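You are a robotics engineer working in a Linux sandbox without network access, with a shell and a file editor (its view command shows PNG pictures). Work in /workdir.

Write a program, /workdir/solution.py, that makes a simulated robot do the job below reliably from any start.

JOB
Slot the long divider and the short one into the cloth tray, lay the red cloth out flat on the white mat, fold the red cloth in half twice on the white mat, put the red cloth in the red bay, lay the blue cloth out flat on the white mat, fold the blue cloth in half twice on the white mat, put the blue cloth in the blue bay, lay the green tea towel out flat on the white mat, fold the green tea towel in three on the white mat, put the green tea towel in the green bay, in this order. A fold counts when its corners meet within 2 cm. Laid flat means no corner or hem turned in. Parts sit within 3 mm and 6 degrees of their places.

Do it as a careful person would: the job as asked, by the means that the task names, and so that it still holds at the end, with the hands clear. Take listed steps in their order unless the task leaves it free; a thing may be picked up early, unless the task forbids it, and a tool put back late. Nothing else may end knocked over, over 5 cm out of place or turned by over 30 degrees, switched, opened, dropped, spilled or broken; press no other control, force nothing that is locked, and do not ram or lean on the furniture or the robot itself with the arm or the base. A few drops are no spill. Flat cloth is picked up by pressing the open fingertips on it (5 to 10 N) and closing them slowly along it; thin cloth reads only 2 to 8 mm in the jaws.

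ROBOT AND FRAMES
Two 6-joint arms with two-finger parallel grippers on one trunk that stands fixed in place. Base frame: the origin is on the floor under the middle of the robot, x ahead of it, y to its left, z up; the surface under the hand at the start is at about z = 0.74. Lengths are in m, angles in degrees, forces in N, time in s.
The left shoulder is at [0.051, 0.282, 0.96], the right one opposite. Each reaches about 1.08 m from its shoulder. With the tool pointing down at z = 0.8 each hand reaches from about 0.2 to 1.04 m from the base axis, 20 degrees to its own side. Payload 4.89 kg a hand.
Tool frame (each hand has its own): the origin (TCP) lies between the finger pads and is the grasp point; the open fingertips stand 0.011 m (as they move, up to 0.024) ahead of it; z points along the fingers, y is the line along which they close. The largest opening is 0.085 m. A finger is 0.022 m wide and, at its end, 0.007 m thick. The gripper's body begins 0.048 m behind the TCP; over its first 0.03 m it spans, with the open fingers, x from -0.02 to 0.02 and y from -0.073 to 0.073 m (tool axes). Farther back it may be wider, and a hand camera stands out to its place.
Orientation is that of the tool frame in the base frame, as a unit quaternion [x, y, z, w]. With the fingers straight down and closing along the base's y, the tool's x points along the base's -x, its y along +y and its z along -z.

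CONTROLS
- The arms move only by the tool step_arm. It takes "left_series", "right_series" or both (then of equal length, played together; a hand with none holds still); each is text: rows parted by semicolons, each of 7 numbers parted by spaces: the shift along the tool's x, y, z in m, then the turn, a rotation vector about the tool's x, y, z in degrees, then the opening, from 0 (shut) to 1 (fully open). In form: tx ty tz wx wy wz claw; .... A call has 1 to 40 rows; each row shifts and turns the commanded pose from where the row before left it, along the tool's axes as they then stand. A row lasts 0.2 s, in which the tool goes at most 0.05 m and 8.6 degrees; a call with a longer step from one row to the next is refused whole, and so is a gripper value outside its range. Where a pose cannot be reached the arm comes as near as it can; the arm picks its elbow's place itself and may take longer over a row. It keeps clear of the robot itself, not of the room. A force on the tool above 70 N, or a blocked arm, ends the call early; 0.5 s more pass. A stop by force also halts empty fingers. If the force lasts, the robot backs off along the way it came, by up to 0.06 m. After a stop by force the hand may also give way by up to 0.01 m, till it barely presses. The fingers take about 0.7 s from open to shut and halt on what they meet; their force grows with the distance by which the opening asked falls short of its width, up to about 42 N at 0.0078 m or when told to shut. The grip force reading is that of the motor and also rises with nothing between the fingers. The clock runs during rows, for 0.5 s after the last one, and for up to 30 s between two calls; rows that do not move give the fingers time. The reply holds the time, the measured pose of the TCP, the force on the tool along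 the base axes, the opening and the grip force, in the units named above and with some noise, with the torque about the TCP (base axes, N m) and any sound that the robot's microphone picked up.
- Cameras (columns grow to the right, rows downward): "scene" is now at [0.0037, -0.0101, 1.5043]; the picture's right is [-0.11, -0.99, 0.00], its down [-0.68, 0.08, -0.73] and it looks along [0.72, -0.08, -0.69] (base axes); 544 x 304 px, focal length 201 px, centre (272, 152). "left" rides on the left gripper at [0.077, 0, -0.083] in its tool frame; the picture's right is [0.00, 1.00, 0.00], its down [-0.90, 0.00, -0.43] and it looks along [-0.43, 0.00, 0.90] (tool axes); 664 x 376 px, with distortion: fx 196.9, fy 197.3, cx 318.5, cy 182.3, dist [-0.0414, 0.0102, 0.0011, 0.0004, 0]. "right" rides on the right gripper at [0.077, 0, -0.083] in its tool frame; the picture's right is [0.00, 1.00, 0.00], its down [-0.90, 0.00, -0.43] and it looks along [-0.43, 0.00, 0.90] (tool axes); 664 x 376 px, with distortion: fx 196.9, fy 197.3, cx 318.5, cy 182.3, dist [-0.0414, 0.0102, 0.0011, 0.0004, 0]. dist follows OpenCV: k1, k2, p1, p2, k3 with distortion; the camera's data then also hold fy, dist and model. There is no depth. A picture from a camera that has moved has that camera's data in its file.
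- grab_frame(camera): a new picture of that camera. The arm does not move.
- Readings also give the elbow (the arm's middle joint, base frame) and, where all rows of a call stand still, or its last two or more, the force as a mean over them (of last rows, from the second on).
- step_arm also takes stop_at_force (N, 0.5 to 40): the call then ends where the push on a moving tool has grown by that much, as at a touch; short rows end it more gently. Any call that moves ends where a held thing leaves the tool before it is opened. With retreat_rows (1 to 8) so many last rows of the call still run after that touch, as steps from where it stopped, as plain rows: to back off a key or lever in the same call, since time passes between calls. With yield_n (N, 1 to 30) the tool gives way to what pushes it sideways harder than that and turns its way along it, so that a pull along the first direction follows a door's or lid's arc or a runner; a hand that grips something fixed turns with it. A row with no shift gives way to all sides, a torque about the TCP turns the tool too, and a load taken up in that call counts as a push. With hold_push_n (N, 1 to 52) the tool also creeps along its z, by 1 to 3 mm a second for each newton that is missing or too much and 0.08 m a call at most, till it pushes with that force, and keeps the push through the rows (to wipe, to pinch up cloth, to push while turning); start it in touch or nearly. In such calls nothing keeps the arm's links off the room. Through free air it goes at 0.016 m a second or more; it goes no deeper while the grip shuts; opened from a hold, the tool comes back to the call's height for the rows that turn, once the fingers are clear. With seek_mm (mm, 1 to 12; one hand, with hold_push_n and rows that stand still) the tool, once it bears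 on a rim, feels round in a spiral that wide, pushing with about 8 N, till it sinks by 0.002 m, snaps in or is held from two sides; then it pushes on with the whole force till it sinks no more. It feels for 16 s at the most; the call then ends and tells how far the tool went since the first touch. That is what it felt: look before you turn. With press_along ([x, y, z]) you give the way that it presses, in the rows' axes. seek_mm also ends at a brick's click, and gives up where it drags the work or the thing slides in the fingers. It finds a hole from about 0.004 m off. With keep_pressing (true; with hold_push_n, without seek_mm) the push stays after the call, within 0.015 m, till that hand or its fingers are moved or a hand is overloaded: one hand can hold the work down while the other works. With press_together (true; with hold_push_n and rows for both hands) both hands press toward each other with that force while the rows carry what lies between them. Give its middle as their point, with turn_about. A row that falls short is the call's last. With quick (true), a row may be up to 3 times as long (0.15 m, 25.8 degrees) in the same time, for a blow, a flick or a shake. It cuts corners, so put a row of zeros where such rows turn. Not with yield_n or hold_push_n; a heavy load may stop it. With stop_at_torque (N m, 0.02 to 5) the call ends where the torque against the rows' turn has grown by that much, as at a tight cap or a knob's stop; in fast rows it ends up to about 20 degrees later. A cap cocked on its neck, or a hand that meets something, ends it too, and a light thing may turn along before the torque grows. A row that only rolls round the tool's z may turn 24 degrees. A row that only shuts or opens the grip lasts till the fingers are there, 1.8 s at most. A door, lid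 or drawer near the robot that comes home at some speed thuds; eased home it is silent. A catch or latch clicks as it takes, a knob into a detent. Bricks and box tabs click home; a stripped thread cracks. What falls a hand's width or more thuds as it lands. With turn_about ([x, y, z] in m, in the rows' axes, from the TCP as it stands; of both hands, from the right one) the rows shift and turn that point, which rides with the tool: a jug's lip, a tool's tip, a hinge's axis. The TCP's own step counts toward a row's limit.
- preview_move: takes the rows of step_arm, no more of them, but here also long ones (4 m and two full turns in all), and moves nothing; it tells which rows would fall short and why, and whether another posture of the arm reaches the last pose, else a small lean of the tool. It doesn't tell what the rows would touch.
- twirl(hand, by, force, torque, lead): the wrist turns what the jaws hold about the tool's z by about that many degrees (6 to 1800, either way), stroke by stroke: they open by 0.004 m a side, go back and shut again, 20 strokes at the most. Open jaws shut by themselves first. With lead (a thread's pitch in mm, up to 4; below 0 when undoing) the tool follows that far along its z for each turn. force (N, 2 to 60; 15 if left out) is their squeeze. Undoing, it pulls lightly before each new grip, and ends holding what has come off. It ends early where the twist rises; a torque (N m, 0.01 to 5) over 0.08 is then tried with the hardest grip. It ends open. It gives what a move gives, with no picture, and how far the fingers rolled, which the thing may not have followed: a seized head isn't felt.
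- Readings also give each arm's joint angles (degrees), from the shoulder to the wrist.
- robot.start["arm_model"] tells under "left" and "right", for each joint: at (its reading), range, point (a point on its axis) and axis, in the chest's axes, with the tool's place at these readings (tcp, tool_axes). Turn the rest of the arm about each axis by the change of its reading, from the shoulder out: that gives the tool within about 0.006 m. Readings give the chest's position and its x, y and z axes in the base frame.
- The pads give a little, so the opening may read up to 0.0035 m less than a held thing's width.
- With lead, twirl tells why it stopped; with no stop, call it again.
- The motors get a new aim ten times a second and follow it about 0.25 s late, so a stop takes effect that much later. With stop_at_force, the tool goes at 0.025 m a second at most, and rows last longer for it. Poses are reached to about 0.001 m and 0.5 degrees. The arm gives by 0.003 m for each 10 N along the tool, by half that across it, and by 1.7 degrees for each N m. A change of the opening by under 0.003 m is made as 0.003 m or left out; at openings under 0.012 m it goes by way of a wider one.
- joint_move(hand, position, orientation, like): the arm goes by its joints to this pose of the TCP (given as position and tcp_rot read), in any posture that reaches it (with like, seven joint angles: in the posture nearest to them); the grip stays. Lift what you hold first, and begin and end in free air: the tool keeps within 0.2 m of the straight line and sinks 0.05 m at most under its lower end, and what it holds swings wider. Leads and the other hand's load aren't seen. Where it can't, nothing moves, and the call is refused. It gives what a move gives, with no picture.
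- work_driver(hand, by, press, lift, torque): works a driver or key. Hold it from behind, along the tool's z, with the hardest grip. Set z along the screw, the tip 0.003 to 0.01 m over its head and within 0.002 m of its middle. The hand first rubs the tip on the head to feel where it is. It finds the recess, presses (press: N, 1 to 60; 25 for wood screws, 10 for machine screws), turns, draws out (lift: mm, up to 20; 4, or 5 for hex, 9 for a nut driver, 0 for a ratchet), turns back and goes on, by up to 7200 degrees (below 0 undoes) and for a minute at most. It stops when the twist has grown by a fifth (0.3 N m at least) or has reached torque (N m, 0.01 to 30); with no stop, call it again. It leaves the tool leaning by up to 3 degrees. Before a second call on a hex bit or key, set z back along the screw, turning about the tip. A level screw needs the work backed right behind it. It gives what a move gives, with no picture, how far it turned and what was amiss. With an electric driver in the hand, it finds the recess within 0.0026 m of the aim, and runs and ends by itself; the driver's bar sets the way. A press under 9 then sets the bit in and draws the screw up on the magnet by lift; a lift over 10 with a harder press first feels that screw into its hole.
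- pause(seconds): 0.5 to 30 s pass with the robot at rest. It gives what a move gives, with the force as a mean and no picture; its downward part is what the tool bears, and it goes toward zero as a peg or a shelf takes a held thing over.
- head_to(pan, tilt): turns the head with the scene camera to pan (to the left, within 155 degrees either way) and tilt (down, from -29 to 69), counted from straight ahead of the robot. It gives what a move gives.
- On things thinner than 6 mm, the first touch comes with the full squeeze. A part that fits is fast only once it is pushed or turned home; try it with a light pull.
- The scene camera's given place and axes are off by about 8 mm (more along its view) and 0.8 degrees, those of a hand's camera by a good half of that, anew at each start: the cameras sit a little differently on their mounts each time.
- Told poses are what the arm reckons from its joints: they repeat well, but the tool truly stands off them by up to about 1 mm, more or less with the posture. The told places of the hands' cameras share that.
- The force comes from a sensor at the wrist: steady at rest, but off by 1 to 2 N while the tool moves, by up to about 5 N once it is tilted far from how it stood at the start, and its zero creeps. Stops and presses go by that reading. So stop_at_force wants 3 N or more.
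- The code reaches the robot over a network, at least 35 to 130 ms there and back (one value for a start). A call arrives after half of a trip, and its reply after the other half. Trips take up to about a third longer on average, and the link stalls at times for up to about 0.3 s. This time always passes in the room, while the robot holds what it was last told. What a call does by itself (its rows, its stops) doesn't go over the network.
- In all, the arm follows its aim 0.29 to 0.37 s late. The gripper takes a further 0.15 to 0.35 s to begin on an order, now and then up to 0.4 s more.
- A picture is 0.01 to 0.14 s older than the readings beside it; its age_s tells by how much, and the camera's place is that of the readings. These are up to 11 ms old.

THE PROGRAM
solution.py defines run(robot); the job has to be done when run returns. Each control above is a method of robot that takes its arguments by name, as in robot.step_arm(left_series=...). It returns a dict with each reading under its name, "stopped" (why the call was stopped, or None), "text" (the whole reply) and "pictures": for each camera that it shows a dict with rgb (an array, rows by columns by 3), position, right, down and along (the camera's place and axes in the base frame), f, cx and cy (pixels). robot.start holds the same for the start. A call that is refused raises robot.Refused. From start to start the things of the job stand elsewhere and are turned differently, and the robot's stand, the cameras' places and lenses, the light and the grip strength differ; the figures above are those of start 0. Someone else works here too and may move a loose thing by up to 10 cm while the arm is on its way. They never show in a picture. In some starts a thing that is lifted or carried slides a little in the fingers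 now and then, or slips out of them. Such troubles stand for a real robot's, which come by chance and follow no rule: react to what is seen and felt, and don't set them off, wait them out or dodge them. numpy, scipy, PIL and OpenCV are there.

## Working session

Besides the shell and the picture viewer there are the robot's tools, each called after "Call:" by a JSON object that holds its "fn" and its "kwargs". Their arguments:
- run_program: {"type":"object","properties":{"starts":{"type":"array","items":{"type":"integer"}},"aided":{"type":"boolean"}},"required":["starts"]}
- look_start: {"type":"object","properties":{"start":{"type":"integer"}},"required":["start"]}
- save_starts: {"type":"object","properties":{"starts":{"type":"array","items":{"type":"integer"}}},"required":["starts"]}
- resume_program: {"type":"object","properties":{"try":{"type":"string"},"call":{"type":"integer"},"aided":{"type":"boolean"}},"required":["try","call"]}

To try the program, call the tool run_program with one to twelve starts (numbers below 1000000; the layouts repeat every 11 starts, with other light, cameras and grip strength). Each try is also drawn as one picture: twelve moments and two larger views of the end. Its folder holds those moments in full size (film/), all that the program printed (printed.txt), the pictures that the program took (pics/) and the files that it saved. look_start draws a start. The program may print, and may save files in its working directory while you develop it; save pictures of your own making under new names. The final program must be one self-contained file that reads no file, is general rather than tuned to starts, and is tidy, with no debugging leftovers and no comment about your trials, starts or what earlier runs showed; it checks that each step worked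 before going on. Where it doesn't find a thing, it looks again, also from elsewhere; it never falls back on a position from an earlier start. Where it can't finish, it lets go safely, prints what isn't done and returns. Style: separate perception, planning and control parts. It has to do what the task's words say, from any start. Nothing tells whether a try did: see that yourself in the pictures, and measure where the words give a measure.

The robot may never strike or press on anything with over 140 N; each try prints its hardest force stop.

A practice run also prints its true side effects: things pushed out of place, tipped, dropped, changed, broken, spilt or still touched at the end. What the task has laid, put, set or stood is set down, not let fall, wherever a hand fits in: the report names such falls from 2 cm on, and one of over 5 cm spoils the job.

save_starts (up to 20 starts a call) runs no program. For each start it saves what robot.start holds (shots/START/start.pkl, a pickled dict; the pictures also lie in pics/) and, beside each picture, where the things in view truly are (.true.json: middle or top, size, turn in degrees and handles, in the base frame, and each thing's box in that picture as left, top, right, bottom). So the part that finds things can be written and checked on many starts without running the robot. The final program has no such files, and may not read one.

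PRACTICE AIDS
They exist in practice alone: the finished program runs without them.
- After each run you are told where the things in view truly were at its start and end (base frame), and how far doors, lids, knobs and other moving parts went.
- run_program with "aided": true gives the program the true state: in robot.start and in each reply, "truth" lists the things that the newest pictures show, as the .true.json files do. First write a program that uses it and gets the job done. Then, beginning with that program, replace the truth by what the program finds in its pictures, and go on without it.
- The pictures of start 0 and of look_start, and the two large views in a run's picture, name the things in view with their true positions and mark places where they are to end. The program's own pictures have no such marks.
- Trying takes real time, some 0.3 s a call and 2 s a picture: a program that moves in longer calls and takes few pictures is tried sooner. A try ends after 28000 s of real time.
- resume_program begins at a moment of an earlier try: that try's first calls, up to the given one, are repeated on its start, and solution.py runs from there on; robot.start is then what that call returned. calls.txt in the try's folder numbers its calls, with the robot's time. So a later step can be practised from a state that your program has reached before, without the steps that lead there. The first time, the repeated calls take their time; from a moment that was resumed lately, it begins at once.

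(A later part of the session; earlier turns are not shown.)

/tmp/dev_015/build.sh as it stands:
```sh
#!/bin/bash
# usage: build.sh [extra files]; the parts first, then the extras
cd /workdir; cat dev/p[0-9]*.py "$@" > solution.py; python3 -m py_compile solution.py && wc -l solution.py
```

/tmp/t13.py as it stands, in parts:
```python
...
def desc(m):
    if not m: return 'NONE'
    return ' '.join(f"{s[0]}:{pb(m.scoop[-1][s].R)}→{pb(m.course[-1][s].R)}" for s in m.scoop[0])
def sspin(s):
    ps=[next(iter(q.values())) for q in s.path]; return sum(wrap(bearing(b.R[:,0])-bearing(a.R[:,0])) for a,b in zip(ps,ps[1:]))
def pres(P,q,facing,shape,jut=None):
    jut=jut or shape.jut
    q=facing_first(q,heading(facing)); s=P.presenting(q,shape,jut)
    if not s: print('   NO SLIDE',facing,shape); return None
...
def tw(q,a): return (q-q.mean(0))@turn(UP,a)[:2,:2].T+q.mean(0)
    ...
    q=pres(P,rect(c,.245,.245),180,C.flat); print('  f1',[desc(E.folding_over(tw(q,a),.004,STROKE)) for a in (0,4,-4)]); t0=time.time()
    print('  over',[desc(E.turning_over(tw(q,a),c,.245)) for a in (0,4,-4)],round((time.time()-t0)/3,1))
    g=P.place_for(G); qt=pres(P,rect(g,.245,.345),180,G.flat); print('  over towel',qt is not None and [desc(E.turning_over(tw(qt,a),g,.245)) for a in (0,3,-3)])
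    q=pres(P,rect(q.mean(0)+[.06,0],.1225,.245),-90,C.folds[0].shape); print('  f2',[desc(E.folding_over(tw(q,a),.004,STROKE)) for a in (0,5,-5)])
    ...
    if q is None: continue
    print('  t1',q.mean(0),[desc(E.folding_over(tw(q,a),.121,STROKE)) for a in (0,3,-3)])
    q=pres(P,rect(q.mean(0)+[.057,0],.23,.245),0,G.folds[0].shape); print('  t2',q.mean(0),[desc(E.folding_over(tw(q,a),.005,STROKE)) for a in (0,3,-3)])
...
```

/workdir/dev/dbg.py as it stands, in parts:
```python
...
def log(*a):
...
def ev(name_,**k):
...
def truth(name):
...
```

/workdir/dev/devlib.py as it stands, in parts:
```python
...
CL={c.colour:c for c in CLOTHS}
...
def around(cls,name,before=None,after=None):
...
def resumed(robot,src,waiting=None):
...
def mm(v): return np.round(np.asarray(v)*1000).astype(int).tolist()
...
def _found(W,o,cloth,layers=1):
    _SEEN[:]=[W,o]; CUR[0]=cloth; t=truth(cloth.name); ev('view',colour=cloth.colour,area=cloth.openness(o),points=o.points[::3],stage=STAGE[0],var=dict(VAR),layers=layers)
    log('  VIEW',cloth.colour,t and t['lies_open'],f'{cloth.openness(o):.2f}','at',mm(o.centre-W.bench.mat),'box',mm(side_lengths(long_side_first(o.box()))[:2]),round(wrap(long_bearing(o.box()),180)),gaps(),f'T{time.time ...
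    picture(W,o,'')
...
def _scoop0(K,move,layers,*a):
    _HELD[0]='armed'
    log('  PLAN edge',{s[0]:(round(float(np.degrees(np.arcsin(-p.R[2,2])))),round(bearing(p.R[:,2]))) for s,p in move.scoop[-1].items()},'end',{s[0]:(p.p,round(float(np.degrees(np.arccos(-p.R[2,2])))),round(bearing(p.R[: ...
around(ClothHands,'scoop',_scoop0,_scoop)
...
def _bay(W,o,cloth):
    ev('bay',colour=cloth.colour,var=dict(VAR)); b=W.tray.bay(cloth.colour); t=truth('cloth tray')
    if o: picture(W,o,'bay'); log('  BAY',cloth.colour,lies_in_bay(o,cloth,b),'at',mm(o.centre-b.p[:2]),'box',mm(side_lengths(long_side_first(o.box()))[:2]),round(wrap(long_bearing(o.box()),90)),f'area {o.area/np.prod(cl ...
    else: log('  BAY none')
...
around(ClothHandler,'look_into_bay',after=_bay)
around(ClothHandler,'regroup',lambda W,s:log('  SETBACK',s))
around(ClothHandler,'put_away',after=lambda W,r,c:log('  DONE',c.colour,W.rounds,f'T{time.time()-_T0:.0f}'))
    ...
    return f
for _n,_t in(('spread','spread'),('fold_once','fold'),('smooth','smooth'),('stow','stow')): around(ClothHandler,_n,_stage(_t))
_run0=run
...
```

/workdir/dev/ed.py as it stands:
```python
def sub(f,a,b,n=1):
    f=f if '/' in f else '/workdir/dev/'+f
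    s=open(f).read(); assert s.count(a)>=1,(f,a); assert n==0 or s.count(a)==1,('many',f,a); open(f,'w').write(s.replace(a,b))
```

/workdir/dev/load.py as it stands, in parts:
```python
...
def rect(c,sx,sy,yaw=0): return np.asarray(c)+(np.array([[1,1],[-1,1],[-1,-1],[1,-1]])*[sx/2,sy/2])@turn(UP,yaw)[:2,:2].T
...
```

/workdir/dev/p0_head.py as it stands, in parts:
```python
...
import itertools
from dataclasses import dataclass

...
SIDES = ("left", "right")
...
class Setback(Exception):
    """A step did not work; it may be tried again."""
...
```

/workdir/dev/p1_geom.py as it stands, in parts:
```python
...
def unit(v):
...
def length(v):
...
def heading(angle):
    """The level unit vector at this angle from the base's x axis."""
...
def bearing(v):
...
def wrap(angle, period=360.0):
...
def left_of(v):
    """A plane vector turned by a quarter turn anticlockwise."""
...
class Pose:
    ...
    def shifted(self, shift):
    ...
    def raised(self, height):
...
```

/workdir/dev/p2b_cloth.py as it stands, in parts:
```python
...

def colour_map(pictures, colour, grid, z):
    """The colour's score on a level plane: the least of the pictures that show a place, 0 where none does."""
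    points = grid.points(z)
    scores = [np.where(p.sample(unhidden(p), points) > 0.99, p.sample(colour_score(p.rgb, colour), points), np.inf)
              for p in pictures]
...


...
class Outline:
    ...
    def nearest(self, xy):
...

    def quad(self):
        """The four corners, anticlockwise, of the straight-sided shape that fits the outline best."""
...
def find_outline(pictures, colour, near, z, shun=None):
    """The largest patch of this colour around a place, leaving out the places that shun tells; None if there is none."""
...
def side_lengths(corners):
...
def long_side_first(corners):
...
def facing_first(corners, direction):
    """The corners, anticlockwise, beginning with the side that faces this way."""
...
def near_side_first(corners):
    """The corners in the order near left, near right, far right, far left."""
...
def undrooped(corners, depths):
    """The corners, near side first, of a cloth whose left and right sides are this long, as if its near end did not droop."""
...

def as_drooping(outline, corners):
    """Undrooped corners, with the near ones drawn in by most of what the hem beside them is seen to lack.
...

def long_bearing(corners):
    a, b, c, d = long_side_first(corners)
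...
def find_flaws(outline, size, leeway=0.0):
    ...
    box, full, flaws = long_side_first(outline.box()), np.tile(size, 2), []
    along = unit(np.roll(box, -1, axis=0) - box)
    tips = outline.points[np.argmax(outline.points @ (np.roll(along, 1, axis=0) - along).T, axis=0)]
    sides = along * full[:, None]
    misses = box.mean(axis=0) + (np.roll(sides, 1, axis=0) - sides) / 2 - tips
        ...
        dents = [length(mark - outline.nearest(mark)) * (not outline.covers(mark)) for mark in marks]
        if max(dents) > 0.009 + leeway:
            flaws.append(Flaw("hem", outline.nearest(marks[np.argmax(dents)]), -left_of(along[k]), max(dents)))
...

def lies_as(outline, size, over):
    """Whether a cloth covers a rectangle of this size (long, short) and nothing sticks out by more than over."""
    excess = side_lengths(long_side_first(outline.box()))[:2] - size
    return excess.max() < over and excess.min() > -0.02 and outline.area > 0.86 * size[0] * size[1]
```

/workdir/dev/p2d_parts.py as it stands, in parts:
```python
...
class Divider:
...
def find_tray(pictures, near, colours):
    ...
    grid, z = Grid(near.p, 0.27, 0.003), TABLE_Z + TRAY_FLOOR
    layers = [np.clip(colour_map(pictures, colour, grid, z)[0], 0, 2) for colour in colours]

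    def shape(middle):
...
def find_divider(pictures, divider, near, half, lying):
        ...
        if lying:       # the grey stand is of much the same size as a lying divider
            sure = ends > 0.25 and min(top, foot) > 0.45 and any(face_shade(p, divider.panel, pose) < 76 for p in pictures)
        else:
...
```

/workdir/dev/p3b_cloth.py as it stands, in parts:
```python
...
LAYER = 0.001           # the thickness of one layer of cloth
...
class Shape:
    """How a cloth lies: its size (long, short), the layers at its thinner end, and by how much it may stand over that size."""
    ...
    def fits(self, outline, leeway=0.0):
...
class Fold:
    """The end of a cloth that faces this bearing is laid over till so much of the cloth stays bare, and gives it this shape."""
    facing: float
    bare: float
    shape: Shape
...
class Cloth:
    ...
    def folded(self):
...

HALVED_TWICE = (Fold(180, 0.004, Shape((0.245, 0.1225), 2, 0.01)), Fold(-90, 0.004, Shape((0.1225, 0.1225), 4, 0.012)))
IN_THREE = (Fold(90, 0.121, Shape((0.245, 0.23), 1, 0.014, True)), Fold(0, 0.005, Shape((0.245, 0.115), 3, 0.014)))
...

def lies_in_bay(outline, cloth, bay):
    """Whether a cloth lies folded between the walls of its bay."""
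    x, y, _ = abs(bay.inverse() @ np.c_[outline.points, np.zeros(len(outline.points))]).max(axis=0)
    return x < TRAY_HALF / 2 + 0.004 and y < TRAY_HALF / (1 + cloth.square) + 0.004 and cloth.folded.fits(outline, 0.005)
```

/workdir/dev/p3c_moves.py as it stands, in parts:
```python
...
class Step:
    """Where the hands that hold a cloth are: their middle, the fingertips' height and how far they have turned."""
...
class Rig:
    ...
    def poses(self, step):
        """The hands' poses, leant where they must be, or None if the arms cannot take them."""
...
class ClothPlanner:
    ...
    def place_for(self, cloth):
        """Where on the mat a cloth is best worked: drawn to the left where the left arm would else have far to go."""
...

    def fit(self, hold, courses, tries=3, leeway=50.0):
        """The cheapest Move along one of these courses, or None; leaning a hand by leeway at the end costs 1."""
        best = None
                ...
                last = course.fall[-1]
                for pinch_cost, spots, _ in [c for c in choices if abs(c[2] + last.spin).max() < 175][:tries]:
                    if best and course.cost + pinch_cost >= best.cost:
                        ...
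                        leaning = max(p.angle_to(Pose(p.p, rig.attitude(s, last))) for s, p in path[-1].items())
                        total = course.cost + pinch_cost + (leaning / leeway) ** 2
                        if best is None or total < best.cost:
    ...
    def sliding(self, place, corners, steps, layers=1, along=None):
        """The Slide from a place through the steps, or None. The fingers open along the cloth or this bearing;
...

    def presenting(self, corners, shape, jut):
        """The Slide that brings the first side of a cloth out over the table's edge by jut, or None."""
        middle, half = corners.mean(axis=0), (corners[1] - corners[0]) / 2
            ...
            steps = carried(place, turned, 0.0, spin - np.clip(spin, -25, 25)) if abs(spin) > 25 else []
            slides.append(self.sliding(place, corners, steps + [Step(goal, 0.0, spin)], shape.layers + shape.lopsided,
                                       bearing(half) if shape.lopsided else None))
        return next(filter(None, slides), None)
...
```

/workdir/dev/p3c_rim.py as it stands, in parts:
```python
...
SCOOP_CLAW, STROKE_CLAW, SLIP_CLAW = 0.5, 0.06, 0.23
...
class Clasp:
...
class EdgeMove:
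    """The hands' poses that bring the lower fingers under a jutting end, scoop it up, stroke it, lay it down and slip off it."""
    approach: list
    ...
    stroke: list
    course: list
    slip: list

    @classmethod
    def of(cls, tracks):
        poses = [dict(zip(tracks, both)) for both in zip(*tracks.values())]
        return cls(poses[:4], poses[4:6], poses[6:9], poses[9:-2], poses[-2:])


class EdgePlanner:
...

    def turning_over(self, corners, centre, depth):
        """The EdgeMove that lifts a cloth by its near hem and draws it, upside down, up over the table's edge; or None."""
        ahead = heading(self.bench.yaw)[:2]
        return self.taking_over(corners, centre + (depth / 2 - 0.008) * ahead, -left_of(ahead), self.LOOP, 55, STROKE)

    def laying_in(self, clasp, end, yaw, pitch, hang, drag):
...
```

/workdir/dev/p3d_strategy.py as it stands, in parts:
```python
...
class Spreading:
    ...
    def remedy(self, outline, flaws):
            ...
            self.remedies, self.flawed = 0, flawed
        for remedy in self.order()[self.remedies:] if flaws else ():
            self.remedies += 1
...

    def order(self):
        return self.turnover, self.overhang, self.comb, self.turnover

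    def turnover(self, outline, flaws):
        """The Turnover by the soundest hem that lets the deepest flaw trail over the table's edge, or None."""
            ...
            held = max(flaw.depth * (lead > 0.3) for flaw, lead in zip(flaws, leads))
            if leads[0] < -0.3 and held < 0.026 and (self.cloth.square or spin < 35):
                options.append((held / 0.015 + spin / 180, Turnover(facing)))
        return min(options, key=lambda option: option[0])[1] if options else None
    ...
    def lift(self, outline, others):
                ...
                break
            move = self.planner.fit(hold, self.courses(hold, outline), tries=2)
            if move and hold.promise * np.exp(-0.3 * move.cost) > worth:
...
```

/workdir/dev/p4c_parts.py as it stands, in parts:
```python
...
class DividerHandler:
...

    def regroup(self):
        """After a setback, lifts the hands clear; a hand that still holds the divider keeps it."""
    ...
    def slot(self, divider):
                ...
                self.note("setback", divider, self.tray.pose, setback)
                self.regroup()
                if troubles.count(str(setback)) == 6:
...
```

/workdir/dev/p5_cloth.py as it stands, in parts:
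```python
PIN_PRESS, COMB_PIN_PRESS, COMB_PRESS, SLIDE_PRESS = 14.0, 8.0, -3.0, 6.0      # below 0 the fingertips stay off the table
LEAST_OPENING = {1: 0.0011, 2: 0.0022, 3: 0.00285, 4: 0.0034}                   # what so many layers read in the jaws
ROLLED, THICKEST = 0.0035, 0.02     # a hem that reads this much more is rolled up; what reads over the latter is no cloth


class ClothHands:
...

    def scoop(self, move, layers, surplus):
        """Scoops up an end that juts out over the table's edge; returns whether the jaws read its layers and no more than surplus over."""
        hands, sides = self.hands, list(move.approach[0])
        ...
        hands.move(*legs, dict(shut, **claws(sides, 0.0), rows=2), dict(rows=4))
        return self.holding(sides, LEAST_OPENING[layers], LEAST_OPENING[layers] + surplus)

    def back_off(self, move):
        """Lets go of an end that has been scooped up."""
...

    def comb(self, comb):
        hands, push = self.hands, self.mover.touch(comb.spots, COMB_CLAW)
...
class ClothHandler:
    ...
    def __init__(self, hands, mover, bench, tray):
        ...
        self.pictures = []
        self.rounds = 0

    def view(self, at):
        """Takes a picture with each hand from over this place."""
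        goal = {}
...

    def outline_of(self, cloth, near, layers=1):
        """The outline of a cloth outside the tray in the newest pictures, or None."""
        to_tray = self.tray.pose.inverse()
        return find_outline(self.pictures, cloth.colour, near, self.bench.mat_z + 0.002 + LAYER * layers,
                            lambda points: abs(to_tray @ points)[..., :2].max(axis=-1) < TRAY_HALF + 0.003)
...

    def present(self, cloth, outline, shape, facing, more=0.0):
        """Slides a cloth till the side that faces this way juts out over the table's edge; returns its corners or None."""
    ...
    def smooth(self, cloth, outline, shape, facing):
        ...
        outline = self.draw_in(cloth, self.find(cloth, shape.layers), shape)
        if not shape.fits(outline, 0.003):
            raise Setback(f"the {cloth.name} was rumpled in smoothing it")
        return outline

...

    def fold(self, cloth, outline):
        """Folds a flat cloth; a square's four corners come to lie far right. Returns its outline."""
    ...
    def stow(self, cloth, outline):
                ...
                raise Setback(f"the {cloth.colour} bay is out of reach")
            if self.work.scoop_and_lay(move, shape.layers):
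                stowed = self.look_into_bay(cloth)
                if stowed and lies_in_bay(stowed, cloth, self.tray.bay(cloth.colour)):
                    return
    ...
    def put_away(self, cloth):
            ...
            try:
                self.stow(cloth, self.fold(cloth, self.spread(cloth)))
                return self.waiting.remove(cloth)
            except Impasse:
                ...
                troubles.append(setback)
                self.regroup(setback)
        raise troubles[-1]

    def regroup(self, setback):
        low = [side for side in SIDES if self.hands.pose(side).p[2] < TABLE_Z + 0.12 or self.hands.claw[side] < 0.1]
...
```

View /workdir/v/a.png

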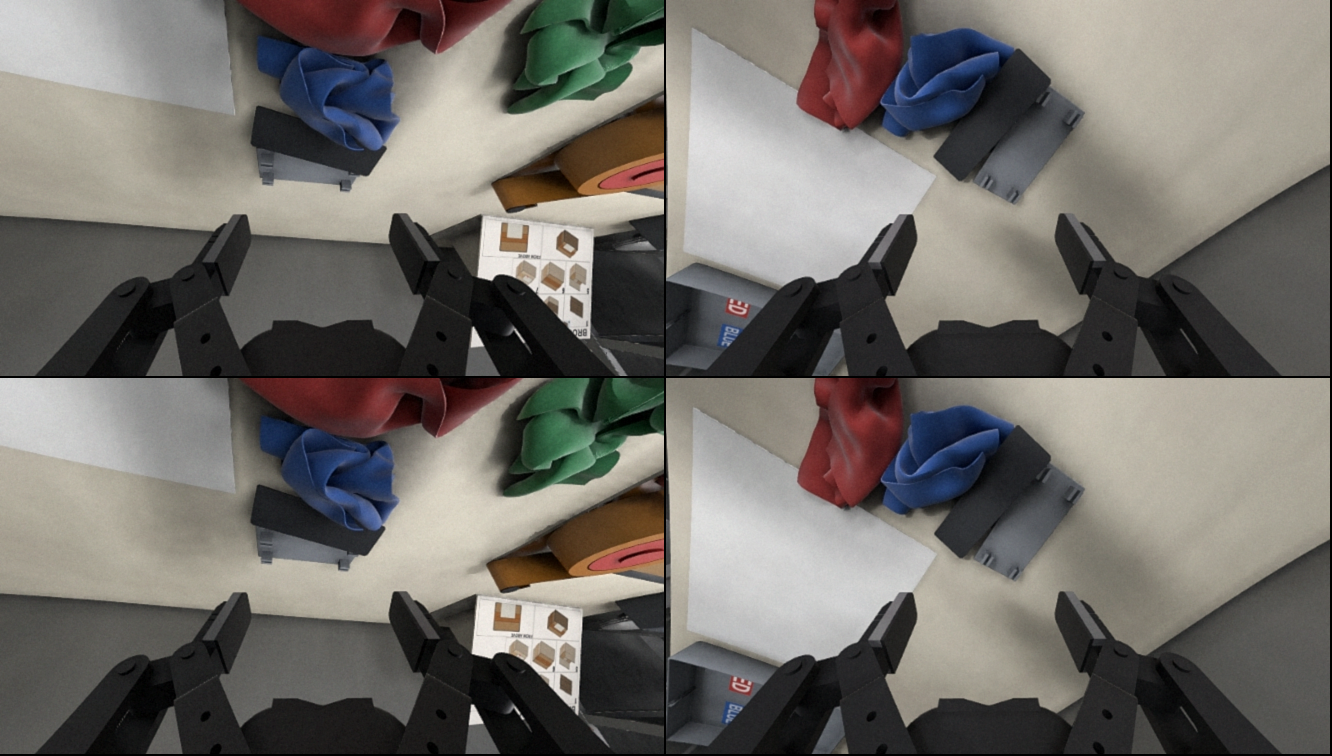

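```bash
cd /workdir; cat > /tmp/e1.py <<'E'
exec(open('/workdir/dev/ed.py').read())
D='/workdir/dev/'
sub(D+'p2d_parts.py','sure = ends > 0.25 and min(top, foot) > 0.45 and any(','sure = min(ends, top, foot) > 0.25 and top + foot > 0.9 and any(')
sub(D+'p2d_parts.py','colour_map(pictures, colour, grid, z)[0]','colour_map(pictures, colour, grid.points(z))[0]')
f=D+'p2b_cloth.py'
sub(f,'''def colour_map(pictures, colour, grid, z):
    """The colour's score on a level plane: the least of the pictures that show a place, 0 where none does."""
    points = grid.points(z)
''','''def colour_map(pictures, colour, points):
    """The colour's score at these points, the least of the pictures that show one, and whether any does."""
''')
sub(f,'colour_map(pictures, colour, grid, z)\n    mask','colour_map(pictures, colour, grid.points(z))\n    mask')
s=open(f).read(); a=s.index('def as_drooping'); b=s.index('def long_bearing')
s=s[:a]+'''def corner_near(pictures, colour, corners, k, z):
    """Where the two hems meet as they run close by one of these rough corners; the rough one if it is not in view."""
    place, hems = corners[k], unit(corners[[k - 1, k - 3]] - corners[k])
    along, across = np.meshgrid(np.arange(0.008, 0.026, 0.003), np.arange(-0.0195, 0.02, 0.001))
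    for hem, inward in [hems, hems[::-1]] * 3:
        flat = place + along[..., None] * hem + across[..., None] * inward
        score, seen = colour_map(pictures, colour, np.dstack([flat, np.full_like(along, z)]))
        if not seen.all():
            return corners[k]
        place = place + inward * np.median(0.02 - 0.001 * (score > 1).sum(axis=0))
    return place if length(place - corners[k]) < 0.03 else corners[k]


def as_scooped(pictures, colour, corners, z):
    """Undrooped corners as seen from close by; fingers that scoop up a drooping hem get back a little of what it seems to lack."""
    seen = np.array([corner_near(pictures, colour, corners, k, z) for k in range(4)])
    seen[:2, 0] = corners[:2, 0] + 0.78 * np.clip(seen[:2, 0] - corners[:2, 0], -0.005, 0.02)
    return seen


'''+s[b:]
open(f,'w').write(s)
sub(f,'''    def quad(self):''','''    def tips(self, box):
        """The points that come nearest to the corners of this box round the outline."""
        along = unit(np.roll(box, -1, axis=0) - box)
        return self.points[np.argmax(self.points @ (np.roll(along, 1, axis=0) - along).T, axis=0)]

    def quad(self):''')
sub(f,'''    along = unit(np.roll(box, -1, axis=0) - box)
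    tips = outline.points[np.argmax(outline.points @ (np.roll(along, 1, axis=0) - along).T, axis=0)]
    sides''','''    along, tips = unit(np.roll(box, -1, axis=0) - box), outline.tips(box)
    sides''')
sub(f,'> 0.009 + leeway','> 0.008 + leeway')
s=open(f).read(); a=s.index('def lies_as')
s=s[:a]+'''def lies_as(outline, size, over):
    """Whether a cloth fills a rectangle of this size (long, short) into its corners and nothing sticks out by more than over."""
    box = long_side_first(outline.box())
    excess, notches = side_lengths(box)[:2] - size, sorted(length(corner - outline.nearest(corner)) for corner in box)
    return -0.02 < excess.min() and excess.max() < over and sum(notches[2:]) < 0.005 + 2 * over and outline.area > 0.86 * np.prod(size)
'''
open(f,'w').write(s)

f=D+'p3b_cloth.py'
sub(f,'''"""The end of a cloth that faces this bearing is laid over till so much of the cloth stays bare, and gives it this shape."""
    facing: float
''','''"""The end of a cloth that faces this bearing, if any is given, is laid over till so much stays bare, and gives it this shape."""
    facing: float | None
''')
sub(f,'(Fold(180, 0.004, Shape((0.245, 0.1225), 2, 0.01)), Fold(-90, 0.004, Shape((0.1225, 0.1225), 4, 0.012)))','(Fold(None, 0.005, Shape((0.245, 0.1225), 2, 0.008)), Fold(-90, 0.007, Shape((0.1225, 0.1225), 4, 0.009)))')
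sub(f,'''def lies_in_bay(''','''def end_to_fold(outline):
    """The way in which that hem of a flat square faces whose opposite hem lies out best; little turning is preferred."""
    box = near_side_first(outline.box())
    worth = np.roll(side_lengths(outline.tips(box)), 2) - [0.0, 0.004, 0.005, 0.004]
    return -left_of(unit(np.roll(box, -1, axis=0) - box)[np.argmax(worth)])


def lies_in_bay(''')

f=D+'p3c_moves.py'
sub(f,'''    def presenting(self, corners, shape, jut):
        """The Slide that brings the first side of a cloth out over the table's edge by jut, or None."""''','''    def presenting(self, corners, shape, jut, beyond):
        """The Slide that brings the first side of a cloth out over the table's edge by jut, or None.

        It may first go beyond that, so that a hem which has rolled under on the way falls open.
        """''')
sub(f,'''            slides.append(self.sliding(place, corners, steps + [Step(goal, 0.0, spin)], shape.layers + shape.lopsided,
                                       bearing(half) if shape.lopsided else None))''','''            steps += [Step(goal - [beyond, 0], 0.0, spin)] * bool(beyond) + [Step(goal, 0.0, spin)]
            slides.append(self.sliding(place, corners, steps, shape.layers + shape.lopsided, bearing(half) if shape.lopsided else None))''')
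sub(f,'''    def fit(self, hold, courses, tries=3, leeway=50.0):
        """The cheapest Move along one of these courses, or None; leaning a hand by leeway at the end costs 1."""''','''    def fit(self, hold, courses):
        """The cheapest Move along one of these courses, or None."""''')
sub(f,'< 175][:tries]:','< 175][:2]:')
sub(f,'(leaning / leeway) ** 2','(leaning / 50) ** 2')

f=D+'p3c_rim.py'
sub(f,'''        return cls(poses[:4], poses[4:6], poses[6:9], poses[9:-2], poses[-2:])
''','''        return cls(poses[:4], poses[4:6], poses[6:9], poses[9:-4], poses[-4:-2], poses[-2:])
''')
sub(f,'''    course: list
    slip: list
''','''    course: list
    landing: list
    slip: list
''')
sub(f,'''scoop it up, stroke it, lay it down and slip off it."""''','''scoop it up, stroke it, carry it, land it and slip off it."""''')
sub(f,'''    def turning_over(self, corners, centre, depth):
        """The EdgeMove that lifts a cloth by its near hem and draws it, upside down, up over the table's edge; or None."""
        ahead = heading(self.bench.yaw)[:2]
        return self.taking_over(corners, centre + (depth / 2 - 0.008) * ahead, -left_of(ahead), self.LOOP, 55, STROKE)
''','''    def following(self, move, drifts):
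        """A fold whose landing follows the far corners, left and right, by their drifts, as far as the arms can."""
        drifts = np.clip(np.c_[drifts[:, 0], np.full(2, drifts[:, 1].mean()), np.zeros(2)], -0.018, 0.018)
        for share in (1, 0.5):
            ending = [{side: poses[side].shifted(share * drift) for side, drift in zip(SIDES, drifts)} for poses in move.landing + move.slip]
            if all(self.can_take(side, [poses[side] for poses in ending[:-1]]) for side in SIDES) and min(map(self.reach.apart, ending)) > 0.02:
                return replace(move, landing=ending[:2], slip=ending[2:])
        return move

    def turning_over(self, corners, centre):
        """The EdgeMove that lifts a cloth by its near hem and draws it, upside down, up over the table's edge; or None."""
        ahead, depth = heading(self.bench.yaw)[:2], side_lengths(corners)[[1, 3]].mean()
        middle = centre + max(0.115, depth + self.bench.edge_x + 0.01 - centre[0]) * ahead
        return self.taking_over(corners, middle, -left_of(ahead), self.LOOP, 55, STROKE)
''')
sub(D+'p0_head.py','from dataclasses import dataclass','from dataclasses import dataclass, replace')

f=D+'p3d_strategy.py'
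sub(f,'''        for remedy in self.order()[self.remedies:] if flaws else ():''','''        for remedy in (self.turnover, self.overhang, self.turnover, self.comb, self.turnover)[self.remedies:] if flaws else ():''')
sub(f,'''    def order(self):
        return self.turnover, self.overhang, self.comb, self.turnover

''','')
sub(f,'''            if leads[0] < -0.3 and held < 0.026 and (self.cloth.square or spin < 35):
                options.append((held / 0.015 + spin / 180, Turnover(facing)))''','''            if leads[0] < -0.3 and held < 0.026 and (self.cloth.square or spin < 115):
                options.append((held / 0.015 + spin / 180, Turnover(facing)))''')
sub(f,'self.courses(hold, outline), tries=2)','self.courses(hold, outline))')

f=D+'p5_cloth.py'
sub(f,'''LEAST_OPENING = {1: 0.0011, 2: 0.0022, 3: 0.00285, 4: 0.0034}                   # what so many layers read in the jaws
ROLLED, THICKEST = 0.0035, 0.02     # a hem that reads this much more is rolled up; what reads over the latter is no cloth
''','''THICKEST = 0.02                                                                 # what reads more in the jaws is no cloth
# What so many layers read in the jaws: with less, one has been missed, and with more, a hem is rolled up.
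READINGS = {1: (0.0011, 0.0028), 2: (0.0022, 0.0034), 3: (0.00285, 0.0048), 4: (0.0034, 0.0056)}
''')
sub(f,'''    def scoop(self, move, layers, surplus):
        """Scoops up an end that juts out over the table's edge; returns whether the jaws read its layers and no more than surplus over."""''','''    def scoop(self, move, layers, surplus):
        """Shuts the jaws on an end that juts out over the table's edge; returns whether they read its layers, or at most surplus more."""''')
sub(f,'''        return self.holding(sides, LEAST_OPENING[layers], LEAST_OPENING[layers] + surplus)''','''        return self.holding(sides, READINGS[layers][0], READINGS[layers][1] + surplus)''')
s=open(f).read(); a=s.index('    def back_off'); b=s.index('    def comb(')
s=s[:a]+'''    def take_end(self, move, layers, surplus):
        """Scoops up an end and carries it to where its landing begins; lets go and returns False if it was not well caught."""
        hands, sides = self.hands, list(move.approach[0])
        caught = self.scoop(move, layers, surplus)
        if caught:
            self.follow(move.course, 0.12)
        else:
            hands.move(claws(sides, SLIP_CLAW), {side: hands.pose(side).shifted([-0.04, 0, 0]) for side in sides}, move.approach[0])
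        return caught

    def land(self, move):
        """Lays the end that is held down and slips the fingers off it."""
        self.follow(move.landing, 0.12)
        self.hands.move(dict(rows=1), claws(move.slip[0], SLIP_CLAW), dict(rows=1), dict(move.slip[0], speed=0.07), move.slip[1])

'''+s[b:]
a=s.index('    def present('); b=s.index('    def fold(self')
s=s[:a]+'''    def present(self, cloth, outline, shape, facing, more=0.0, beyond=0.0):
        """Slides a cloth till the side that faces this way juts out over the table's edge; returns its corners or None."""
        corners, area, jut = facing_first(outline.quad(), facing), outline.area, shape.jut + more
        depths = side_lengths(corners)[[3, 1]]
        for attempt in range(5):
            if abs(self.bench.edge_x - corners[:2, 0] - jut).max() < 0.002 * (1 + min(shape.layers, 3)) + 0.0007 * attempt:
                return as_scooped(self.pictures, cloth.colour, corners, self.height_of(shape.layers))
            slide = self.planner.presenting(corners, shape, jut, beyond * (attempt == 0))
            if slide is None:
                break
            self.work.slide(slide)
            self.expected = slide.end
            outline = self.find(cloth, shape.layers)
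            if abs(outline.area / area - 0.98) > 0.1:
                break
            corners = undrooped(outline.quad(), depths)
        return None

    def turn_over(self, cloth, outline, facing):
        """Takes a cloth by the faces of one hem and lays it out anew."""
        corners = self.present(cloth, outline, cloth.flat, facing, 0.004)
        move = corners is not None and self.edge.turning_over(corners, self.planner.place_for(cloth))
        if move and self.work.take_end(move, 1, 0.01):
            self.work.land(move)

    def drifts(self, cloth, corners, layers):
        """How far the far corners, left and right, have been pulled along in a fold; each hand looks at the one before it."""
        self.hands.wait(0.5)
        return np.array([corner_near([self.hands.look(side)], cloth.colour, corners, k, self.height_of(layers)) - corners[k]
                         for side, k in zip(SIDES, (3, 2))])

    def fold_once(self, cloth, outline, before, fold):
        """Makes one fold in a cloth that has the shape before; returns its outline."""
        facing = end_to_fold(outline) if fold.facing is None else heading(fold.facing)
        for attempt in range(4):
            corners = self.present(cloth, outline, before, facing, 0.0015 * attempt, 0.03 * (attempt % 2))
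            move = corners is not None and self.edge.folding_over(corners, fold.bare, STROKE * (before.layers == 1))
            if not move:
                break
            if self.work.take_end(move, before.layers, self.leeway + 0.0007 * attempt):
                self.work.land(self.edge.following(move, self.drifts(cloth, corners, before.layers)))
            self.expected = corners[2:].mean(axis=0) - [(0.12 + fold.bare) / 2, 0]
            outline = self.draw_in(cloth, self.find(cloth, fold.shape.layers), before)
            if fold.shape.fits(outline, self.leeway):
                return outline
            if not before.fits(outline, self.leeway + 0.004):
                break
            facing = heading(0 if fold.facing is None and attempt == 1 else 180)
        raise Setback(f"a fold of the {cloth.name} went amiss")

'''+s[b:]
open(f,'w').write(s)
sub(f,'''        return find_outline(self.pictures, cloth.colour, near, self.bench.mat_z + 0.002 + LAYER * layers,''','''        return find_outline(self.pictures, cloth.colour, near, self.height_of(layers),''')
sub(f,'''    def outline_of(''','''    def height_of(self, layers):
        return self.bench.mat_z + 0.002 + LAYER * layers

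    def outline_of(''')
sub(f,'''        self.rounds = 0

    def view''','''        self.rounds = 0
        self.leeway = 0.0               # added to the tolerances of folds; it grows each time a cloth is begun anew

    def view''')
sub(f,'''            if self.work.scoop_and_lay(move, shape.layers):
                stowed''','''            if self.work.take_end(move, shape.layers, self.leeway + 0.0015 * attempt):
                self.work.land(move)
                stowed''')
sub(f,'if not shape.fits(outline, 0.003):\n                break\n        raise Setback(f"the {cloth.name} did not come','if not shape.fits(outline, self.leeway + 0.004):\n                break\n        raise Setback(f"the {cloth.name} did not come')
sub(f,'lies_in_bay(stowed, cloth, self.tray.bay(cloth.colour))','lies_in_bay(stowed, cloth, self.tray.bay(cloth.colour), self.leeway)')
sub(D+'p3b_cloth.py','def lies_in_bay(outline, cloth, bay):','def lies_in_bay(outline, cloth, bay, leeway):')
sub(D+'p3b_cloth.py','cloth.folded.fits(outline, 0.005)','cloth.folded.fits(outline, leeway + 0.006)')
sub(f,'''            try:
                self.stow(''','''            self.leeway = min(0.001 * len(troubles), 0.005)
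            try:
                self.stow(''')
sub(f,'self.regroup(setback)','self.regroup()')
sub(f,'def regroup(self, setback):','def regroup(self):')
E
python3 /tmp/e1.py; grep -n 'colour_map\|def left_of\|def unit' -A1 dev/p[12]*.py | head -50
```

```text
dev/p1_geom.py:10:def unit(v):
dev/p1_geom.py-11-    v = np.asarray(v, float)
--
dev/p1_geom.py:36:def left_of(v):
dev/p1_geom.py-37-    """A plane vector turned by a quarter turn anticlockwise."""
--
dev/p2b_cloth.py:17:def colour_map(pictures, colour, points):
dev/p2b_cloth.py-18-    """The colour's score at these points, the least of the pictures that show one, and whether any does."""
--
dev/p2b_cloth.py:112:    score, seen = colour_map(pictures, colour, grid.points(z))
dev/p2b_cloth.py-113-    mask = score > 1
--
dev/p2b_cloth.py:164:        score, seen = colour_map(pictures, colour, np.dstack([flat, np.full_like(along, z)]))
dev/p2b_cloth.py-165-        if not seen.all():
--
dev/p2d_parts.py:162:    layers = [np.clip(colour_map(pictures, colour, grid.points(z))[0], 0, 2) for colour in colours]
dev/p2d_parts.py-163-
```

```bash
cd /workdir; cat > /tmp/e2.py <<'E'
exec(open('/workdir/dev/ed.py').read())
D='/workdir/dev/'; f=D+'p5_cloth.py'
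sub(f,'''lets go and returns False if it was not well caught."""
        hands, sides = self.hands, list(move.approach[0])
        caught = self.scoop(move, layers, surplus)
        if caught:
            self.follow(move.course, 0.12)
        else:
            hands.move(claws(sides, SLIP_CLAW), {side: hands.pose(side).shifted([-0.04, 0, 0]) for side in sides}, move.approach[0])
        return caught
''','''False if it was not well caught or has slipped out."""
        hands, sides = self.hands, list(move.approach[0])
        if not self.scoop(move, layers, surplus):
            hands.move(claws(sides, SLIP_CLAW), {side: hands.pose(side).shifted([-0.04, 0, 0]) for side in sides}, move.approach[0])
        elif self.follow(move.course, 0.12):
            return True
        else:
            hands.move(claws(sides, SLIP_CLAW), {side: hands.pose(side).raised(0.06) for side in sides})
        return False
''')
f=D+'devlib.py'
sub(f,"around(ClothHandler,'regroup',lambda W,s:log('  SETBACK',s))","""def _sb(self,*a): Exception.__init__(self,*a); log('  SETBACK',*a)
Setback.__init__=_sb
def _drift(W,d,cloth,corners,layers):
    t=truth(cloth.name); s=''
    if t:
        c=np.array(t['own_corners'])[:,:2]; s=[mm(c[np.argmin(np.linalg.norm(c-corners[k],axis=1))]-corners[k]) for k in(3,2)]
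    log('  DRIFT',mm(d),'true',s); ev('drift',colour=cloth.colour,d=d,corners=corners,stage=STAGE[0])
around(ClothHandler,'drifts',after=_drift)
around(EdgePlanner,'following',after=lambda E,m,move,d:log('  FOLLOW',[mm(m.landing[-1][s].p-move.landing[-1][s].p)[:2] for s in SIDES]))
around(ClothHandler,'present',lambda W,c,o,sh,facing,*a:log('  PRESENT',round(bearing(facing)),a),lambda W,r,*a:log('  PRESENTED',None if r is None else mm(r-[W.bench.edge_x,W.bench.mat[1]])))""")
sub(f,"lies_in_bay(o,cloth,b)","lies_in_bay(o,cloth,b,W.leeway)")
sub(f,"('smooth','smooth'),","")
sub(f,"for s,p in move.course[-1].items()})","for s,p in move.landing[-1].items()})")
sub(f,"'box',mm(side_lengths(long_side_first(o.box()))[:2]),round(wrap(long_bearing(o.box()),180))","'box',mm(side_lengths(long_side_first(o.box()))[:2]),'n',mm(sum(sorted(length(c-o.nearest(c)) for c in o.box())[2:])),round(wrap(long_bearing(o.box()),180))")
s=open('/tmp/t13.py').read()
s=s.replace('P.presenting(q,shape,jut)','P.presenting(q,shape,jut,B)').replace('def pres(P,q,facing,shape,jut=None)','def pres(P,q,facing,shape,jut=None,B=0)').replace('move.course[-1]','move.landing[-1]').replace('m.course[-1]','m.landing[-1]').replace('c,.245))','c))').replace('g,.245))','g))')
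s=s.replace("    print('  t1'","    print('  over short',[desc(E.turning_over(tw(q,a),g)) for a in (0,3,-3)],'beyond',[pres(P,rect(g,.345,.245),180,G.flat,None,.03) is not None,pres(P,rect(g,.23,.245),180,G.folds[0].shape,None,.03) is not None,pres(P,rect(g,.245,.1225),180,C.folds[0].shape,None,.03) is not None])\n    print('  t1'")
open('/tmp/t13.py','w').write(s)
E
python3 /tmp/e2.py; time python3 /tmp/t13.py 2>&1 | grep -E '^my|over|NO|Err|line' | cut -c1-220
```

```text
my -0.03
  over ['l:15/-15→105/-15 r:25/15→110/15', 'l:20/-28→114/-31 r:15/2→105/-0', 'l:20/-17→105/-15 r:20/13→115/16'] 0.1
  over towel ['l:15/0→105/-0 r:20/-0→110/0', 'l:20/-14→110/-15 r:10/-14→105/-15', 'l:25/-16→110/-15 r:20/-1→110/0']
  over short ['l:27/-36→99/-29 r:15/9→98/16', 'l:21/-20→91/-15 r:15/10→94/15', 'l:26/-22→92/-15 r:15/8→98/16'] beyond [True, True, True]
my -0.08
  over ['l:15/-30→110/-30 r:20/-0→110/0', 'l:15/-28→114/-31 r:20/2→105/-0', 'l:20/-32→111/-29 r:20/-2→110/1'] 0.1
  over towel ['l:25/-30→115/-30 r:15/-15→110/-15', 'l:15/-14→110/-15 r:25/1→110/-0', 'l:15/-16→105/-15 r:25/-1→115/1']
  over short ['l:21/-36→94/-30 r:20/9→98/16', 'l:15/-20→91/-15 r:25/10→99/16', 'l:21/-22→87/-16 r:19/8→98/16'] beyond [True, True, True]
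my -0.18
  over ['l:10/-30→105/-30 r:20/-15→110/-15', 'l:10/-28→109/-31 r:20/-13→110/-16', 'l:15/-47→111/-44 r:15/-17→110/-14'] 0.1
  over towel ['l:10/-30→110/-30 r:25/-15→115/-15', 'l:10/-14→105/-15 r:20/-29→109/-30', 'l:10/-16→100/-15 r:25/-16→115/-14']
  over short ['l:10/-20→81/-16 r:25/-4→100/1', 'l:10/-33→87/-30 r:25/-3→95/0', 'l:11/-36→84/-31 r:20/-6→100/1'] beyond [True, True, True]
my -0.28
  over ['l:10/-30→100/-30 r:25/-15→115/-15', 'l:10/-43→108/-46 r:20/-28→109/-31', 'l:10/-47→107/-45 r:25/-16→115/-14'] 0.1
  over towel ['l:10/-30→100/-30 r:15/-45→120/-45', 'l:10/-44→109/-45 r:20/-44→119/-46', 'l:10/-46→106/-45 r:25/-31→121/-29']
  over short ['l:11/-35→68/-32 r:26/-19→101/-14', 'l:10/-33→72/-31 r:16/-33→97/-30', 'l:11/-36→69/-33 r:26/-21→102/-14'] beyond [True, True, True]
my -0.38
  over ['l:10/-45→90/-45 r:30/-30→115/-30', 'l:10/-43→93/-45 r:30/-29→114/-31', 'l:10/-47→87/-45 r:25/-31→116/-29'] 0.1
  over towel ['l:10/-45→90/-45 r:30/-45→125/-45', 'l:10/-44→94/-45 r:29/-44→124/-46', 'l:10/-46→86/-45 r:26/-46→126/-44']
   NO SLIDE -90 Shape(size=(0.345, 0.245), layers=1, over=0.02, lopsided=False)
   NO SLIDE -90 Shape(size=(0.345, 0.245), layers=1, over=0.02, lopsided=False)
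   NO SLIDE -90 Shape(size=(0.345, 0.245), layers=1, over=0.02, lopsided=False)
   NO SLIDE -90 Shape(size=(0.345, 0.245), layers=1, over=0.02, lopsided=False)
  over short ['NONE', 'NONE', 'NONE'] beyond [True, True, True]
real	0m30.928s
user	0m31.065s
sys	0m0.032s
```

```bash
cd /workdir; cat > dev/x26.py <<'E'
def run(robot):
    W=resumed(robot,'041_start0'); C=CL['green']; W.expected=W.bench.mat; H=W.hands; W.waiting=[C]
    try:
        W.turn_over(C,W.find(C),heading(90)); W.expected=W.bench.mat
        W.fold(C,W.spread(C))
    except Exception: log(traceback.format_exc())
    log('real',time.time()-_T0)
E
dev/build.sh dev/dbg.py dev/devlib.py dev/x26.py; cat dev/look.sh
```

```text
3041 solution.py
#!/bin/bash
# usage: look.sh RUN ; log without calls, and the d pictures
d=$(ls -d /workdir/runs/$1* | head -1); grep -v "^\[" $d/log.txt | grep -v "PLAN edge" | cut -c1-150
python3 - <<P
import cv2,numpy as np,glob
ims=[cv2.imread(f)[40:,20:-20] for f in sorted(glob.glob('$d/d*.png'))][-12:]
while len(ims)%4: ims.append(ims[0]*0)
cv2.imwrite('/workdir/v/a.png',np.vstack([np.hstack(ims[i:i+4]) for i in range(0,len(ims),4)]))
P
```

Call:
{"fn": "resume_program", "kwargs": {"try": "041_start0", "call": 118, "aided": true}}

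```text
start 0: the program ran to its end; ended at 514 s after 100 calls; force stops 0; side effects: none; picture: runs/049_start0/film.png
truly, at the start (base frame, m): long divider middle [1.071, 0.129, 0.765], turned 50.0 degrees; short divider middle [0.936, 0.209, 0.771], turned -85.0 degrees; red cloth middle [0.74, 0.204, 0.755], its own corners [[0.727, 0.285, 0.741], [0.707, 0.188, 0.753], [0.7, 0.096, 0.743], [0.718, 0.15, 0.743]], 27% lying open; white mat top [0.74, -0.08, 0.742], turned -90.0 degrees; red bay top [0.692, -0.37, 0.744], turned -90.0 degrees; blue cloth middle [0.834, 0.211, 0.757], its own corners [[0.847, 0.188, 0.741], [0.799, 0.135, 0.75], [0.886, 0.243, 0.766], [0.883, 0.247, 0.741]], 18% lying open; blue bay top [0.692, -0.53, 0.744], turned -90.0 degrees; green tea towel middle [0.708, 0.374, 0.757], its own corners [[0.766, 0.448, 0.751], [0.744, 0.371, 0.741], [0.687, 0.29, 0.745], [0.659, 0.414, 0.741]], 21% lying open; green bay top [0.851, -0.45, 0.744], turned -90.0 degrees; divider stand middle [0.958, 0.21, 0.751], turned -85.0 degrees; cloth tray middle [0.77, -0.45, 0.757], turned -90.0 degrees; red tape gun middle [0.764, 0.554, 0.769], turned 10.0 degrees
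truly, at the end (base frame, m): long divider middle [1.071, 0.129, 0.765], turned 50.0 degrees; short divider middle [0.936, 0.209, 0.771], turned -85.0 degrees; red cloth middle [0.725, 0.256, 0.758], its own corners [[0.714, 0.289, 0.741], [0.715, 0.2, 0.758], [0.685, 0.14, 0.742], [0.697, 0.324, 0.741]], 24% lying open; white mat top [0.74, -0.08, 0.742], turned -90.0 degrees; red bay top [0.692, -0.37, 0.744], turned -90.0 degrees; blue cloth middle [0.74, 0.404, 0.76], its own corners [[0.686, 0.416, 0.754], [0.736, 0.336, 0.741], [0.814, 0.418, 0.761], [0.756, 0.444, 0.741]], 20% lying open; blue bay top [0.692, -0.53, 0.744], turned -90.0 degrees; green tea towel middle [0.724, -0.047, 0.746], its own corners [[0.772, 0.075, 0.755], [0.775, -0.159, 0.764], [0.677, -0.174, 0.747], [0.679, 0.071, 0.758]], 34% lying open; green bay top [0.851, -0.45, 0.744], turned -90.0 degrees; divider stand middle [0.958, 0.21, 0.751], turned -85.0 degrees; cloth tray middle [0.77, -0.45, 0.757], turned -90.0 degrees
```

```bash
cd /workdir; dev/look.sh 049
```

```text
  VIEW green 0.96 0.96 at [9, -2] box [342, 244] n 21 -89 true [229, 336, 236, 335] z [3, 16, 8, 16] top 16 T4
  PRESENT 90 (0.004,)
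  PLAN slide ['left', 'right'] 89 [718, -42]
  VIEW green 0.96 0.93 at [-19, 41] box [342, 243] n 24 -1 true [227, 340, 237, 332] z [-7, 12, 7, 16] top 16 T25
  PRESENTED [[-19, 155], [-19, -74], [318, -84], [318, 150]]
  SCOOP 1 [1.7, 1.7] ok
  VIEW green 0.99 0.98 at [17, 8] box [348, 246] n 21 -2 true [241, 346, 242, 341] z [7, -1, 6, -1] top 7 T113
  PLAN shift -88 [] 0.3s
  PLAN slide ['left', 'right'] -88 [740, -80]
  VIEW green 0.99 0.97 at [-1, -1] box [346, 245] n 17 90 true [240, 346, 241, 340] z [9, 1, 6, 1] top 9 T145
  FLAT green 2 []
  PRESENT 90 (0.0, 0.0)
  PLAN slide ['left', 'right'] 90 [724, -42]
  VIEW green 0.97 0.96 at [-14, 41] box [346, 245] n 25 -1 true [239, 345, 240, 332] z [9, 0, -1, -14] top 9 T167
  PRESENTED [[-12, 163], [-12, -80], [323, -84], [331, 154]]
  SCOOP 1 [1.7, 2.0] ok
  DRIFT [[0, 0], [-3, -2]] true [[-4, -4], [-6, -6]]
  FOLLOW [[0, -1], [-3, -1]]
  VIEW green 0.65 0.64 at [41, 38] box [249, 225] n 15 88 true [240, 112, 243, 108] z [9, 0, 7, 15] top 15 T242
  PRESENT 0 (0.0, 0.0)
  PLAN slide ['right'] -179 [686, -42]
  VIEW green 0.64 0.64 at [-74, 38] box [250, 226] n 20 -89 true [238, 111, 243, 112] z [3, -3, 7, 16] top 16 T284
  PLAN slide ['right'] -1 [686, -42]
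  VIEW green 0.64 0.64 at [-75, 38] box [250, 227] n 21 -90 true [238, 111, 243, 113] z [2, -3, 7, 16] top 16 T304
  PRESENTED [[-21, 155], [-19, -78], [204, -86], [201, 165]]
  SCOOP 1 [11.9, 1.7] MISSED
  VIEW green 0.65 0.63 at [-75, 38] box [250, 225] n 23 -90 true [241, 113, 243, 113] z [0, -4, 7, 15] top 15 T351
  RES L3 green 71 sides [241, 112, 243, 112]  [1 5 z0] [2 4 z-4] [111 -1 z7] [112 8 z15] box [250, 225]
  PLAN slide ['right'] 0 [725, -42]
  VIEW green 0.64 0.65 at [-19, 39] box [249, 227] n 18 -90 true [239, 113, 244, 110] z [6, 1, 7, 15] top 15 T373
  PRESENT 180 (0.0015, 0.03)
  PLAN slide ['right'] 0 [687, -41]
  VIEW green 0.64 0.64 at [-75, 39] box [249, 228] n 22 90 true [238, 113, 242, 114] z [0, -5, 8, 15] top 15 T395
  PRESENTED [[-22, 157], [-24, -75], [203, -86], [202, 165]]
  SCOOP 1 [1.7, 1.7] ok
  DRIFT [[0, 0], [-6, -4]] true [[-53, -6], [-63, 4]]
  FOLLOW [[0, -2], [-6, -2]]
  VIEW green 0.34 0.35 at [-17, 32] box [249, 121] n 15 -87 true [234, 101, 245, 93] z [13, 22, 5, 16] top 22 T476
  RES L3 green 100 sides [234, 99, 245, 93]  [4 6 z13] [12 9 z22] [10 -1 z5] [24 5 z16] box [249, 121]
real 475.99746322631836
```

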